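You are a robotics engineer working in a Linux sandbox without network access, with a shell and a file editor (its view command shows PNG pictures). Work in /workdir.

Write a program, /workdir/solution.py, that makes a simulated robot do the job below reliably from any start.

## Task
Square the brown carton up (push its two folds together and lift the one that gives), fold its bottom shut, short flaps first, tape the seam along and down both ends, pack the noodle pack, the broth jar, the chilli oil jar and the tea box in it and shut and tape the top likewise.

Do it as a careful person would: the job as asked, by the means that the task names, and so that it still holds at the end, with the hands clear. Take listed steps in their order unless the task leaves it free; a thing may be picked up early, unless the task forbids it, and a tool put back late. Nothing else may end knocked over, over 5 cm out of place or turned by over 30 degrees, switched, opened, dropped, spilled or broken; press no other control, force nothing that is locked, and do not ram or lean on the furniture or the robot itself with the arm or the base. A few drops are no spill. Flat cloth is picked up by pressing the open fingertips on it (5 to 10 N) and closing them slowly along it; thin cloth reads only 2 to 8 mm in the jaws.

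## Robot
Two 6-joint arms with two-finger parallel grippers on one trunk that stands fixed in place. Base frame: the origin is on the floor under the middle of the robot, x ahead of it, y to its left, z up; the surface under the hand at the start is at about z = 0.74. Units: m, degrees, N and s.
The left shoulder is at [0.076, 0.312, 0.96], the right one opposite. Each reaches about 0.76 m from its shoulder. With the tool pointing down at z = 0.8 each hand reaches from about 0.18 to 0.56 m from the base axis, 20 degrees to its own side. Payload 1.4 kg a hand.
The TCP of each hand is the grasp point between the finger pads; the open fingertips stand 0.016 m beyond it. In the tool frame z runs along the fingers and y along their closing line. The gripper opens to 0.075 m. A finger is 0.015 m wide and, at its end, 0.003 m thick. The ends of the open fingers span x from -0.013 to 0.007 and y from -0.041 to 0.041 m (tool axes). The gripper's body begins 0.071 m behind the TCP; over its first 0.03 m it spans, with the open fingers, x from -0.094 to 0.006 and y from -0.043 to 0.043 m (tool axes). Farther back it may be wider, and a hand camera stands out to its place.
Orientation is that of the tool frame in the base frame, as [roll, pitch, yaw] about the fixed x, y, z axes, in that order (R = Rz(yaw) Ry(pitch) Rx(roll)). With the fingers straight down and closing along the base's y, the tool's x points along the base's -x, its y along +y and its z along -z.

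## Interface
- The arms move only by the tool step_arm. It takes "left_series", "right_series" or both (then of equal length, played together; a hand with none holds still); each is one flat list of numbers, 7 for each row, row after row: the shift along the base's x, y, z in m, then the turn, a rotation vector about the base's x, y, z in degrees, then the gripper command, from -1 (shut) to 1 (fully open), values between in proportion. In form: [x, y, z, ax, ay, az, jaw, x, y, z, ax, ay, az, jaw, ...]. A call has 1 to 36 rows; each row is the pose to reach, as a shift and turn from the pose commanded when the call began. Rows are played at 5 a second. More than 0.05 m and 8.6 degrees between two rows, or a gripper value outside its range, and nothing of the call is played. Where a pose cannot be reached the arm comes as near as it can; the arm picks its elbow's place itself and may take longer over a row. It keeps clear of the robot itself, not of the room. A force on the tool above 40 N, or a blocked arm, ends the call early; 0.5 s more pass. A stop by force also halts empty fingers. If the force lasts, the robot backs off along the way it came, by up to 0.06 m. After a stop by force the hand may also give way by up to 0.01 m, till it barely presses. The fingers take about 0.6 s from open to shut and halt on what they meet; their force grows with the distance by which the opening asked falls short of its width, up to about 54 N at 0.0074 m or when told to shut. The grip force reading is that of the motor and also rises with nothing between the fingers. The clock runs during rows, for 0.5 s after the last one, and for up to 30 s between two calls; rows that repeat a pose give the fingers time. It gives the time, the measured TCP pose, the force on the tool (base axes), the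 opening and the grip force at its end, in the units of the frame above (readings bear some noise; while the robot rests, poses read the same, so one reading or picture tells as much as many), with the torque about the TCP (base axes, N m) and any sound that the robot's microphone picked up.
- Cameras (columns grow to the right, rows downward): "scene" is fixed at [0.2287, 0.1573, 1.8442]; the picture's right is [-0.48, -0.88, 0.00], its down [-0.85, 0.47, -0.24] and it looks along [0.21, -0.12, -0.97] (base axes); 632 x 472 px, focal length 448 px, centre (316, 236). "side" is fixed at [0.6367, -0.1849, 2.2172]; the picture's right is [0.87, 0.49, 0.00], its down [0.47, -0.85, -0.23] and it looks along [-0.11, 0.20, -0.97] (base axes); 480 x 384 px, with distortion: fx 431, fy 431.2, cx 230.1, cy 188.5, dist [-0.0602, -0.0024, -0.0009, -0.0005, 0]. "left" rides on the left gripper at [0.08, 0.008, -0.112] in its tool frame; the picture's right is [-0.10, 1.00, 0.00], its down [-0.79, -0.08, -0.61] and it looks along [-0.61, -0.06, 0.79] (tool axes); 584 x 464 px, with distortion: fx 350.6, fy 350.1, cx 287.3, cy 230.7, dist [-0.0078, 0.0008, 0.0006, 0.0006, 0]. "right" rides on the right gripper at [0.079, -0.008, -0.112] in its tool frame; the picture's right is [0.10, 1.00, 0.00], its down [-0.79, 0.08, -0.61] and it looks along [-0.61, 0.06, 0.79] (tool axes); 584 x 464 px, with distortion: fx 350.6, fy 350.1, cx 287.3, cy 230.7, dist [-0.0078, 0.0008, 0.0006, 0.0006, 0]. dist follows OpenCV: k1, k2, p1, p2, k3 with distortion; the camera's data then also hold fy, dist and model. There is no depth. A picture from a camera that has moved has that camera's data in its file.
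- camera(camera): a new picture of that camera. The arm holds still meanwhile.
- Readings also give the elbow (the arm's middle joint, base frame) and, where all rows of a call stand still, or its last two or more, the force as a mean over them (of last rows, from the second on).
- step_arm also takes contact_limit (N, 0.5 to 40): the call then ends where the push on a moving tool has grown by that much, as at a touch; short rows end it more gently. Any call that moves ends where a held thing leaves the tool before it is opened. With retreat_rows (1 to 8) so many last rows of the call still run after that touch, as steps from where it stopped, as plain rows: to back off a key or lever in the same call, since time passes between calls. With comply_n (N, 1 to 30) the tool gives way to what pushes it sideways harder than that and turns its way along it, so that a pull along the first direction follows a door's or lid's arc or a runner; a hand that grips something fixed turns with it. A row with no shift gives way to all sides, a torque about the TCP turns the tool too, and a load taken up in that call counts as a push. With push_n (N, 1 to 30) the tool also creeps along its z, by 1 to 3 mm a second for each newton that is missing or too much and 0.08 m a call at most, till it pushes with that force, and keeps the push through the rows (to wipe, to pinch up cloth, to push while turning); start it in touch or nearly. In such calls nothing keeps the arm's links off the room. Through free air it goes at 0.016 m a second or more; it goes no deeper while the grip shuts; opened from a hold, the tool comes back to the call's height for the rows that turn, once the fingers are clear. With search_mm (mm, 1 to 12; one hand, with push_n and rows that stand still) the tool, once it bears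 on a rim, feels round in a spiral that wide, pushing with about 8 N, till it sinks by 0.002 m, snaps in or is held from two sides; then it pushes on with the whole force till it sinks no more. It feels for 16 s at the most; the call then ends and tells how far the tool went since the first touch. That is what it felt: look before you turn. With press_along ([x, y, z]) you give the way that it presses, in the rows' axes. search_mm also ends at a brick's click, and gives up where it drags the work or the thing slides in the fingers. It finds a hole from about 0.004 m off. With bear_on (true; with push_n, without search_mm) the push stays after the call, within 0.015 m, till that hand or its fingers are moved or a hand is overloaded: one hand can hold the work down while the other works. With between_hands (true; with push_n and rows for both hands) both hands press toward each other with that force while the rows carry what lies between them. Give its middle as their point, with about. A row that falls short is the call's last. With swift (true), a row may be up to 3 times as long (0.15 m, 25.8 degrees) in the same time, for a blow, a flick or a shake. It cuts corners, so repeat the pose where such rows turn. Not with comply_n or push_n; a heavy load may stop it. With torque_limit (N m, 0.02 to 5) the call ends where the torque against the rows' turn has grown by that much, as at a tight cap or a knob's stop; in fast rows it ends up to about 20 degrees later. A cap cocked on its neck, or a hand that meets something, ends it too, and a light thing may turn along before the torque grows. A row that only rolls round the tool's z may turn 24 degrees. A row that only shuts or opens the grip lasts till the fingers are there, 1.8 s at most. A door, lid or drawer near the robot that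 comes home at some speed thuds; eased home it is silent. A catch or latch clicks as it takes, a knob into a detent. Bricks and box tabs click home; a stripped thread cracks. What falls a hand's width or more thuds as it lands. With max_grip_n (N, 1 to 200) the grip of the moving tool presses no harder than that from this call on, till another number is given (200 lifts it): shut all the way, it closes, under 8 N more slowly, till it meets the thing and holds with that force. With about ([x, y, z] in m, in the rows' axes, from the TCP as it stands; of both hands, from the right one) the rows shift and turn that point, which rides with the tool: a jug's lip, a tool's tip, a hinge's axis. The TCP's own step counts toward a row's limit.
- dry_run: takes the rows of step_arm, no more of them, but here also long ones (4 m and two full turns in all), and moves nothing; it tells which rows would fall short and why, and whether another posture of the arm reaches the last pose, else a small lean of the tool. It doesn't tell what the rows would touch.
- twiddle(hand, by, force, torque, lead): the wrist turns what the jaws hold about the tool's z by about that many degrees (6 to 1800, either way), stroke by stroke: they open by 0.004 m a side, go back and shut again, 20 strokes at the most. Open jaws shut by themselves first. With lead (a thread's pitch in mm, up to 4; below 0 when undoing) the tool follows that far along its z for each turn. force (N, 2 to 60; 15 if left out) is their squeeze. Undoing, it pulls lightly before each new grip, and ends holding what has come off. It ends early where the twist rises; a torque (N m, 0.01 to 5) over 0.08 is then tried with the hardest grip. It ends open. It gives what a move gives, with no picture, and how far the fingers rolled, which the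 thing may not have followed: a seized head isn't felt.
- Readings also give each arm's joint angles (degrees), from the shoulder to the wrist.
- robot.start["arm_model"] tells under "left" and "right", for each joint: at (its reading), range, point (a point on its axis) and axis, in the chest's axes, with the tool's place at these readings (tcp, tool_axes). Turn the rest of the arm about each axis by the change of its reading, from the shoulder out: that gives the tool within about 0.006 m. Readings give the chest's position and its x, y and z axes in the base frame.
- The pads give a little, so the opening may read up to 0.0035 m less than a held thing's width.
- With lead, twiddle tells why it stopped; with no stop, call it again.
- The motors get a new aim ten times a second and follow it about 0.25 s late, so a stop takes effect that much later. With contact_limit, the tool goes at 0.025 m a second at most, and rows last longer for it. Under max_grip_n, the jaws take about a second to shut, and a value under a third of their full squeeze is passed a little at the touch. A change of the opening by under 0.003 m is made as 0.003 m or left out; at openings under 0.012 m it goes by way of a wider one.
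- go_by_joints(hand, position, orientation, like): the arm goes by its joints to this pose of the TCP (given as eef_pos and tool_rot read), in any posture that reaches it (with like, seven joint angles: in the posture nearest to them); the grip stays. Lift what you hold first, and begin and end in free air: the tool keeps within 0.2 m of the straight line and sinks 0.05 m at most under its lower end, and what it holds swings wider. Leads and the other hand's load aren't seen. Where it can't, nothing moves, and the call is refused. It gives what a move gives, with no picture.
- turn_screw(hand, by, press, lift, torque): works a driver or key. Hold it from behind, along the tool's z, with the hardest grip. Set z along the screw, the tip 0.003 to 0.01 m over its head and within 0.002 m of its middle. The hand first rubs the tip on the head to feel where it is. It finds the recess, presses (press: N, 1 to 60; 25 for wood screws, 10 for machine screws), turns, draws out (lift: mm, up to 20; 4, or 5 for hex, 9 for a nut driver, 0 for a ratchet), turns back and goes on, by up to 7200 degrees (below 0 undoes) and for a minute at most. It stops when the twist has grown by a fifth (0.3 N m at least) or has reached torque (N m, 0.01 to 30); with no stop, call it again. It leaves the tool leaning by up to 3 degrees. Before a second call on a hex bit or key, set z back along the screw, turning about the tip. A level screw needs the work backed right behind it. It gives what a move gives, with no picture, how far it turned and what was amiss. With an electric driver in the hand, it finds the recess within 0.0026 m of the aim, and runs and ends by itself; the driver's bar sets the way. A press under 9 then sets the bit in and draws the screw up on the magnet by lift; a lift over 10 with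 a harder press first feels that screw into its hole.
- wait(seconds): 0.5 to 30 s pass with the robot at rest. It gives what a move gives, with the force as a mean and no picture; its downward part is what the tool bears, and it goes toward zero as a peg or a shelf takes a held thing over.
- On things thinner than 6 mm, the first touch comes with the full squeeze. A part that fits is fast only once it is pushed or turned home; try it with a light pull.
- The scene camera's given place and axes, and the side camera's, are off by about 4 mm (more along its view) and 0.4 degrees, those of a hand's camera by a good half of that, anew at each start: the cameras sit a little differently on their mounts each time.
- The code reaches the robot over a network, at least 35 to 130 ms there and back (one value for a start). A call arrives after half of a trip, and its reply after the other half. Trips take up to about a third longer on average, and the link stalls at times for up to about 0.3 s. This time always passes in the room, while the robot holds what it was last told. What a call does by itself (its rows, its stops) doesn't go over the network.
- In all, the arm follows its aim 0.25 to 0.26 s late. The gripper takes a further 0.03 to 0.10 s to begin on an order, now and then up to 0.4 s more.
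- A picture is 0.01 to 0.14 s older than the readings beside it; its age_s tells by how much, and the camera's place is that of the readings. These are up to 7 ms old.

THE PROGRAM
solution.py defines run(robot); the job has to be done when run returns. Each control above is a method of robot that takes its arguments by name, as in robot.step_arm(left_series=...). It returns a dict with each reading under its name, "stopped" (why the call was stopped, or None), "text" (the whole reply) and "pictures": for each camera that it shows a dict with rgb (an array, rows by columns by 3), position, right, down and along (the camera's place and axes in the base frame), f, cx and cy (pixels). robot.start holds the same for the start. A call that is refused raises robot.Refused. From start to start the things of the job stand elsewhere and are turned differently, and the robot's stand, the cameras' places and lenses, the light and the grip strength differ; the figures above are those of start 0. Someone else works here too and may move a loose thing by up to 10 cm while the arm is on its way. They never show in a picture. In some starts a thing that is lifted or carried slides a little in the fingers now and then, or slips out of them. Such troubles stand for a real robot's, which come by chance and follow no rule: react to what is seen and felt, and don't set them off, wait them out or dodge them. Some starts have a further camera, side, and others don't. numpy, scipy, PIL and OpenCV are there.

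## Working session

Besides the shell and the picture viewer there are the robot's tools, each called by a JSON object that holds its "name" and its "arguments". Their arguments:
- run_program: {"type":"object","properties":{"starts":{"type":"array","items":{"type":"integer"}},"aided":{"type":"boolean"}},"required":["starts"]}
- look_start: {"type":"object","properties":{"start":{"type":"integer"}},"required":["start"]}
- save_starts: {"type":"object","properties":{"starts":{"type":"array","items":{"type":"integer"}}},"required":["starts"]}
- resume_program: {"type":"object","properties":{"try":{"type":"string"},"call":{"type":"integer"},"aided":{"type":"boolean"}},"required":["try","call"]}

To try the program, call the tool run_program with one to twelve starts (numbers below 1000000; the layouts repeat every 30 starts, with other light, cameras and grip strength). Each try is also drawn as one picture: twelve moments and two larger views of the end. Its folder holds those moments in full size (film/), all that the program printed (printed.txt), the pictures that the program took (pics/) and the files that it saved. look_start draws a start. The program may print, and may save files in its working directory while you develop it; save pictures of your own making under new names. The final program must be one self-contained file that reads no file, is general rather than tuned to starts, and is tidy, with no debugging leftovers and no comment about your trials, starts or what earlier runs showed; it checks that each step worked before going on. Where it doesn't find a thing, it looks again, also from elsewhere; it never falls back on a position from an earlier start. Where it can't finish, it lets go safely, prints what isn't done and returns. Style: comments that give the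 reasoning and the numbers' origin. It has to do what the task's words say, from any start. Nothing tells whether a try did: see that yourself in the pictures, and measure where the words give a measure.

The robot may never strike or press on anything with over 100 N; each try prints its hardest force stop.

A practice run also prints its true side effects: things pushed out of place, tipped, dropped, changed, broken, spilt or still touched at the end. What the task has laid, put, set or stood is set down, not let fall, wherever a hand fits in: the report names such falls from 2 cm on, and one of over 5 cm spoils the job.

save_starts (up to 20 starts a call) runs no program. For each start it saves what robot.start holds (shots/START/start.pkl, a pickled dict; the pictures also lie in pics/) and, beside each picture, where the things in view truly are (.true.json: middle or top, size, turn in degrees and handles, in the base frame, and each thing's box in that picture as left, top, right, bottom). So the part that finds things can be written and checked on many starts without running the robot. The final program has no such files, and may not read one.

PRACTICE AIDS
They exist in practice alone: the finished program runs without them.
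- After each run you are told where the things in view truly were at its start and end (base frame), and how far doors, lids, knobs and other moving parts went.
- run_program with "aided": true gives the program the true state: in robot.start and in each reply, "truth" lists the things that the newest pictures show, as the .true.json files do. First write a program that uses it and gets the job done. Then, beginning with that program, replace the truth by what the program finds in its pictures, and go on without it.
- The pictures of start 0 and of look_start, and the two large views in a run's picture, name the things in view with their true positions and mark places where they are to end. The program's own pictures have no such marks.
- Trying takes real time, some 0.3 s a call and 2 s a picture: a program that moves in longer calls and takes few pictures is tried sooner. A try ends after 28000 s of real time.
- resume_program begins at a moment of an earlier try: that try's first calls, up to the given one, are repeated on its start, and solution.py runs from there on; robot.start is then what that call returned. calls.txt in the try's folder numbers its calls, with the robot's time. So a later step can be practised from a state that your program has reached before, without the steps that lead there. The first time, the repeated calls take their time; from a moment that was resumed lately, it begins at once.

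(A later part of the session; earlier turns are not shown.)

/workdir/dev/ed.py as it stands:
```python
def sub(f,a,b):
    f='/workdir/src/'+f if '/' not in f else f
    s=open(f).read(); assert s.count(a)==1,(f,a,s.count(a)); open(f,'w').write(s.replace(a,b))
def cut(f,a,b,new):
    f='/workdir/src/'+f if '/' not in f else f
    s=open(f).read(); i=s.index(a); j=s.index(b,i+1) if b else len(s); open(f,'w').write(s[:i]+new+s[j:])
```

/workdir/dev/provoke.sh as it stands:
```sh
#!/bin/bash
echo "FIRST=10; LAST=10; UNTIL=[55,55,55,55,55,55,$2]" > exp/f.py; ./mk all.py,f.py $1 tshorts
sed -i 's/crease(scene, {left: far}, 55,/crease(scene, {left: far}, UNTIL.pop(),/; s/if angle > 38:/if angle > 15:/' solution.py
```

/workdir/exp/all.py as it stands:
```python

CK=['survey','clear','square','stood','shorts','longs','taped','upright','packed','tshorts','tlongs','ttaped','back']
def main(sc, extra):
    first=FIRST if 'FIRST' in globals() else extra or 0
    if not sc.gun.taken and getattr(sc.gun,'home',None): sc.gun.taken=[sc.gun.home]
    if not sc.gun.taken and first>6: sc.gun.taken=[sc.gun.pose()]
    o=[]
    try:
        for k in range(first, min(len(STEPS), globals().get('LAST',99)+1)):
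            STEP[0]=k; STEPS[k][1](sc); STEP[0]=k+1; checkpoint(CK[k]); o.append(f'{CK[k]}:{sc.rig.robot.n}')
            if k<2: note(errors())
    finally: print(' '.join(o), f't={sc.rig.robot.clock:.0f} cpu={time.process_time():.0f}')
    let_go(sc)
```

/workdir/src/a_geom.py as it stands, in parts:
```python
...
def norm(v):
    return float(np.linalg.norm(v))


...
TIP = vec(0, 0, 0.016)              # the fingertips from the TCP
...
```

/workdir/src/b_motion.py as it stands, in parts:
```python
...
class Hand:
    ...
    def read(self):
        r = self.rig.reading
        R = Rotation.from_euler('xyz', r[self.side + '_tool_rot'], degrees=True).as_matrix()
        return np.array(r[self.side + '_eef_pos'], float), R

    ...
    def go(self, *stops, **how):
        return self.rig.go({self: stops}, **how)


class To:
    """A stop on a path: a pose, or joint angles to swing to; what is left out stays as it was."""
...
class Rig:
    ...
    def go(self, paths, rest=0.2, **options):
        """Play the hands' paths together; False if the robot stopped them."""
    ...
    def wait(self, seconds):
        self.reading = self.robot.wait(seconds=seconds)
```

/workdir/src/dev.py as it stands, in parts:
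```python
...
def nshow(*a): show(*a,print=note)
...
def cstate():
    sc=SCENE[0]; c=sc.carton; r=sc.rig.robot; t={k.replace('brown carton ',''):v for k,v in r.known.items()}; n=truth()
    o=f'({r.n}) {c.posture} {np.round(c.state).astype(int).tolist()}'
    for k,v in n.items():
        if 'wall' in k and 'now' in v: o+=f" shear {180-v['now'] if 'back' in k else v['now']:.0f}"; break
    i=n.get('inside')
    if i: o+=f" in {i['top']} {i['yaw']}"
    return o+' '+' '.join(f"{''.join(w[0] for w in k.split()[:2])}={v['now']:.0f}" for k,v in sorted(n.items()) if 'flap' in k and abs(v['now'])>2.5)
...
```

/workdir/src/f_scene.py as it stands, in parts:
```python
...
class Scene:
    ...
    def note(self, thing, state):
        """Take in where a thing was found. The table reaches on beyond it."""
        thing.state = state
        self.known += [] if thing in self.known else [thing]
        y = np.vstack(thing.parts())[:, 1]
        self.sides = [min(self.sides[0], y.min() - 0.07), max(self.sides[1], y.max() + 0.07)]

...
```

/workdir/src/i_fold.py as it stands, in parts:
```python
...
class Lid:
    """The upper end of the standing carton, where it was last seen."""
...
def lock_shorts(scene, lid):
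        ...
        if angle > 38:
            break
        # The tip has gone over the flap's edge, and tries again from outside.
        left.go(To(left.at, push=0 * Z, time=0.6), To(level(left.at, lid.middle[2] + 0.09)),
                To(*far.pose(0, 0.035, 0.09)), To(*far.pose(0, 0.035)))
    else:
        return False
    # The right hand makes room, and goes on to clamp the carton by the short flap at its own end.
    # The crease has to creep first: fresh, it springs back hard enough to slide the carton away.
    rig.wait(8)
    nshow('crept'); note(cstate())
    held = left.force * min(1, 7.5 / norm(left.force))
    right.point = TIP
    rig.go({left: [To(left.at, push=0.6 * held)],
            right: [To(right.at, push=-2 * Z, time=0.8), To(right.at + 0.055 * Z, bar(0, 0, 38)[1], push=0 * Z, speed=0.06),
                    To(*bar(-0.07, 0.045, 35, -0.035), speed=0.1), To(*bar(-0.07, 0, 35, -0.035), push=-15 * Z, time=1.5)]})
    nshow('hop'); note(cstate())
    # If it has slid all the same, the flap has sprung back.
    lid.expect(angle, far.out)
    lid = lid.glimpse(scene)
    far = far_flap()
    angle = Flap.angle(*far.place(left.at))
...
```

```bash
cd /workdir && grep -vE '^\[' runs/104_start205/notes.txt | sed -E 's/[bflr]b=[0-9]+ ?//g; s/90, 90, 90, 90, 90, //' | cut -c1-170 | tail -n +6 | grep -A1 -E "far|hop|glimpse|crept" | head -50
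```

```text
glimpse (599) upright [362, 7, -61, 4, 90, -1, 90] shear 87 lt=99 rt=105
13:5.0/4,-16 17:6.1/4,-16 19:7.9/4,-16 30:8.4/4,-16 32:7.8/4,-16 48:7.5/4,-16
(608) far 48 |l [0.38  0.046 0.87 ] e[-5  1 -4] F[-6.9 -0.5 -4.5] |r [ 0.334 -0.006  0.813] e[-2 -5 -8] F[  3.6   1.9 -15.9]
(608) upright [362, 7, -61, 4, 90, -1, 90] shear 87 ft=44 lt=100 rt=105
(609) crept |l [0.38  0.046 0.87 ] e[-6  1 -5] F[-6.9 -0.4 -4.4] |r [ 0.335 -0.006  0.813] e[-2 -5 -8] F[  3.5   1.8 -15.9]
(609) upright [362, 7, -61, 4, 90, -1, 90] shear 87 ft=44 lt=101 rt=105
(610) hop |l [0.368 0.049 0.867] e[-12   4  -3] F[-2.1 -1.6 -2.8] |r [ 0.357 -0.076  0.821] e[-8 -5 -8] F[  1.1  -0.2 -13.3]
(610) upright [362, 7, -61, 4, 90, -1, 90] shear 87 ft=25 lt=88 rt=105
glimpse (612) upright [337, -2, -52, 48, 90, -1, 90] shear 87 in [0.33, -0.002, 0.748] -54.0 ft=25 lt=88 rt=105
angle after hop 33.713283594490235
(612) far 34 |l [0.368 0.049 0.867] e[-12   4  -3] F[-2.1 -1.6 -2.8] |r [ 0.357 -0.076  0.821] e[-8 -5 -8] F[  1.1  -0.2 -13.3]
(612) upright [337, -2, -52, 48, 90, -1, 90] shear 87 in [0.33, -0.002, 0.748] -54.0 ft=25 lt=88 rt=105
--
glimpse (637) upright [359, 6, -58, 26, 90, 0, 90] shear 87 ft=22 lt=96 rt=105
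29:1.5/4,-16 35:2.9/4,-16 38:4.5/4,-16 43:5.8/4,-16 49:6.9/4,-16 51:7.3/4,-16
(645) far 51 |l [0.371 0.05  0.869] e[2 0 1] F[-2.7 -3.2 -6.1] |r [ 0.339 -0.008  0.815] e[-1 -3 -6] F[  3.1   1.7 -16.3]
(645) upright [359, 6, -58, 26, 90, 0, 90] shear 87 ft=50 lt=97 rt=105
(646) crept |l [0.371 0.05  0.869] e[ 2 -1  1] F[-2.7 -3.  -6. ] |r [ 0.339 -0.008  0.814] e[-2 -3 -7] F[  3.2   1.5 -16.1]
(646) upright [359, 6, -58, 26, 90, 0, 90] shear 87 ft=50 lt=97 rt=105
(647) hop |l [0.371 0.053 0.869] e[0 3 0] F[-1.3 -3.3 -4.6] |r [ 0.36  -0.076  0.821] e[-7 -5 -8] F[  1.   -0.2 -13.3]
(647) upright [359, 6, -58, 26, 90, 0, 90] shear 87 ft=31 lt=88 rt=105
glimpse (649) upright [343, 6, -50, 51, 90, 0, 90] shear 87 in [0.338, 0.006, 0.748] -51.0 ft=31 lt=88 rt=105
angle after hop 37.506890961101966
45:5.7/3,-13 50:5.3/3,-13 55:4.6/4,-13 61:5.2/4,-13 69:6.3/4,-13 91:7.2/5,-13
(657) far 91 |l [0.303 0.061 0.835] e[-20   1  -3] F[  2.6  -2.6 -14.3] |r [ 0.361 -0.075  0.822] e[-6 -4 -7] F[  4.3   2.4 -13.2]
(657) upright [343, 6, -50, 51, 90, 0, 90] shear 87 in [0.338, 0.006, 0.748] -51.0 ft=90 lt=90 rt=105
glimpse (662) upright [340, 6, -50, 90, 90, 0, 90] shear 87 ft=90 lt=90 rt=90
19:2.9 34:3.2 46:2.1 58:2.1 70:3.2 82:4.2 90:3.4
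```

```bash
cd /workdir && python3 - <<'E'
exec(open('dev/ed.py').read())
sub('i_fold.py','''    # The crease has to creep first: fresh, it springs back hard enough to slide the carton away.
    rig.wait(8)
    nshow('crept'); note(cstate())
    held = left.force * min(1, 7.5 / norm(left.force))
    right.point = TIP
    rig.go({left: [To(left.at, push=0.6 * held)],''','''    # Meanwhile the left one eases off and pushes more steeply, or it would slide the carton away.
    held = left.force * min(1, 7.5 / norm(left.force))
    right.point = TIP
    rig.go({left: [To(left.at, push=0.5 * held - 1.5 * Z)],''')
E
sed -n '/^def lock_shorts/,$p' src/i_fold.py; ./final; ./mk all.py
```

```text
def lock_shorts(scene, lid):
    """Fold the far flap over short flaps that stand half open, which would jam it.

    Leaning by 49 degrees, the right hand's underside is a level bar from its heel to its tip, long
    enough to hold both short flaps down. From 45 degrees on, the long flap holds them itself.
    """
    rig, (left, right) = scene.rig, scene.hands
    heel, toe = vec(-0.094, 0, -0.055), TIP - 0.013 * X

    def far_flap():
        return Flap(lid.at(0.005, HALF[0], 0.004), lid.across,
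                    lambda a: tool(-Z - (0.8 - a / 200) * lid.across - lid.along, lid.along), 0.05 * lid.along)

    def bar(s, z, lean, aside=-0.024):
        return lid.at(s, aside, z), leaning(-lid.along, lean, Z)
    left.point, right.point, far = TIP, heel, far_flap()
    scene.reach({right: bar(-0.07, 0.095, 68), left: far.pose(0, 0.035)}, jaw=-1)
    # The heel goes first, so that the toe clears the other flap's edge.
    right.go(To(*bar(-0.07, 0.035, 70), speed=0.06), To(*bar(-0.066, 0, 72), push=-3 * Z, speed=0.04),
             To(*bar(-0.043, 0, 72), push=-3 * Z + 0.5 * lid.along, speed=0.03))
    nshow('heel',right); note(cstate())
    right.point = (heel + toe) / 2
    right.go(To(*bar(0.008, -0.002, 47), push=-6 * Z, spin=15), To(*bar(0.004, -0.008, 45), push=-18 * Z, time=1.2))
    nshow('bar',right); note(cstate());
    lid.expect(90, lid.along, -lid.along)
    lid = lid.glimpse(scene)                # the bar drags it by up to 8 mm
    far = far_flap()
    for _ in range(3):
        angle = crease(scene, {left: far}, 55, {left: -5 * lid.across - Z, right: 4 * lid.across - 18 * Z})
        nshow(f'far {angle:.0f}'); note(cstate())
        if angle > 38:
            break
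        # The tip has gone over the flap's edge, and tries again from outside.
        left.go(To(left.at, push=0 * Z, time=0.6), To(level(left.at, lid.middle[2] + 0.09)),
                To(*far.pose(0, 0.035, 0.09)), To(*far.pose(0, 0.035)))
    else:
        return False
    # The right hand makes room, and goes on to clamp the carton by the short flap at its own end.
    # Meanwhile the left one eases off and pushes more steeply, or it would slide the carton away.
    held = left.force * min(1, 7.5 / norm(left.force))
    right.point = TIP
    rig.go({left: [To(left.at, push=0.5 * held - 1.5 * Z)],
            right: [To(right.at, push=-2 * Z, time=0.8), To(right.at + 0.055 * Z, bar(0, 0, 38)[1], push=0 * Z, speed=0.06),
                    To(*bar(-0.07, 0.045, 35, -0.035), speed=0.1), To(*bar(-0.07, 0, 35, -0.035), push=-15 * Z, time=1.5)]})
    nshow('hop'); note(cstate())
    # If it has slid all the same, the flap has sprung back.
    lid.expect(angle, far.out)
    lid = lid.glimpse(scene)
    far = far_flap()
    angle = Flap.angle(*far.place(left.at))
    note('angle after hop', angle)
    if angle > 35:
        angle = crease(scene, {left: far}, 90, {left: held, right: 2 * lid.across - 15 * Z}, angle)
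    nshow(f'far {angle:.0f}'); note(cstate())
    if angle < 75:
        lid.expect(angle / 2, far.out)
        return False
    near = long_flaps(scene, lid)[right]
    rig.go({left: [To(lid.at(0.045, 0.022, 0.006), leaning(lid.along, 38), push=-12 * Z, time=1.2)],
            right: [To(right.at, push=0 * Z, time=0.6), To(*bar(-0.09, 0.1, 35, -0.035))]})
    lid.expect(90, far.out)
    scene.reach({right: near.pose(0, 0.035)})
    return True


def fold_longs(scene):
    """Fold the long flaps. Let go after 8 s, they stay about half shut."""
    carton = scene.carton
    for _ in range(5):
        locking = carton.posture == 'upright' and Lid(carton).angles(seam(carton)[1])[0] < 35
        bring(scene, *((FOLD_AT + 0.012 * X, 115) if locking else (TAPE_AT, TAPE_YAW)))
        lid, done = Lid(carton), False
        with contextlib.suppress(Stuck):    # the carton may slide or turn out of the hands' reach
            done = (lock_shorts if locking else push_longs)(scene, lid) and push_near(scene, lid)
        scene.rig.wait(8)
        note(cstate())
        scene.rig.go({h: [To(h.at + 0.04 * Z + 0.015 * h.sign * lid.across, push=0 * Z, time=1.5),
                          To(h.at + 0.07 * Z + 0.05 * h.sign * lid.across)] for h in scene.hands})
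        lid = Lid(carton)
        for out in (lid.across, -lid.across):
            lid.expect(min(lid.angles(out)[0], 50), out)
        if min(lid.look(scene, lid.across, done)) > 30 and done:
            return
    raise Stuck('the long flaps do not stay folded')


TRACE=[]
2810 lines 125 widest
```

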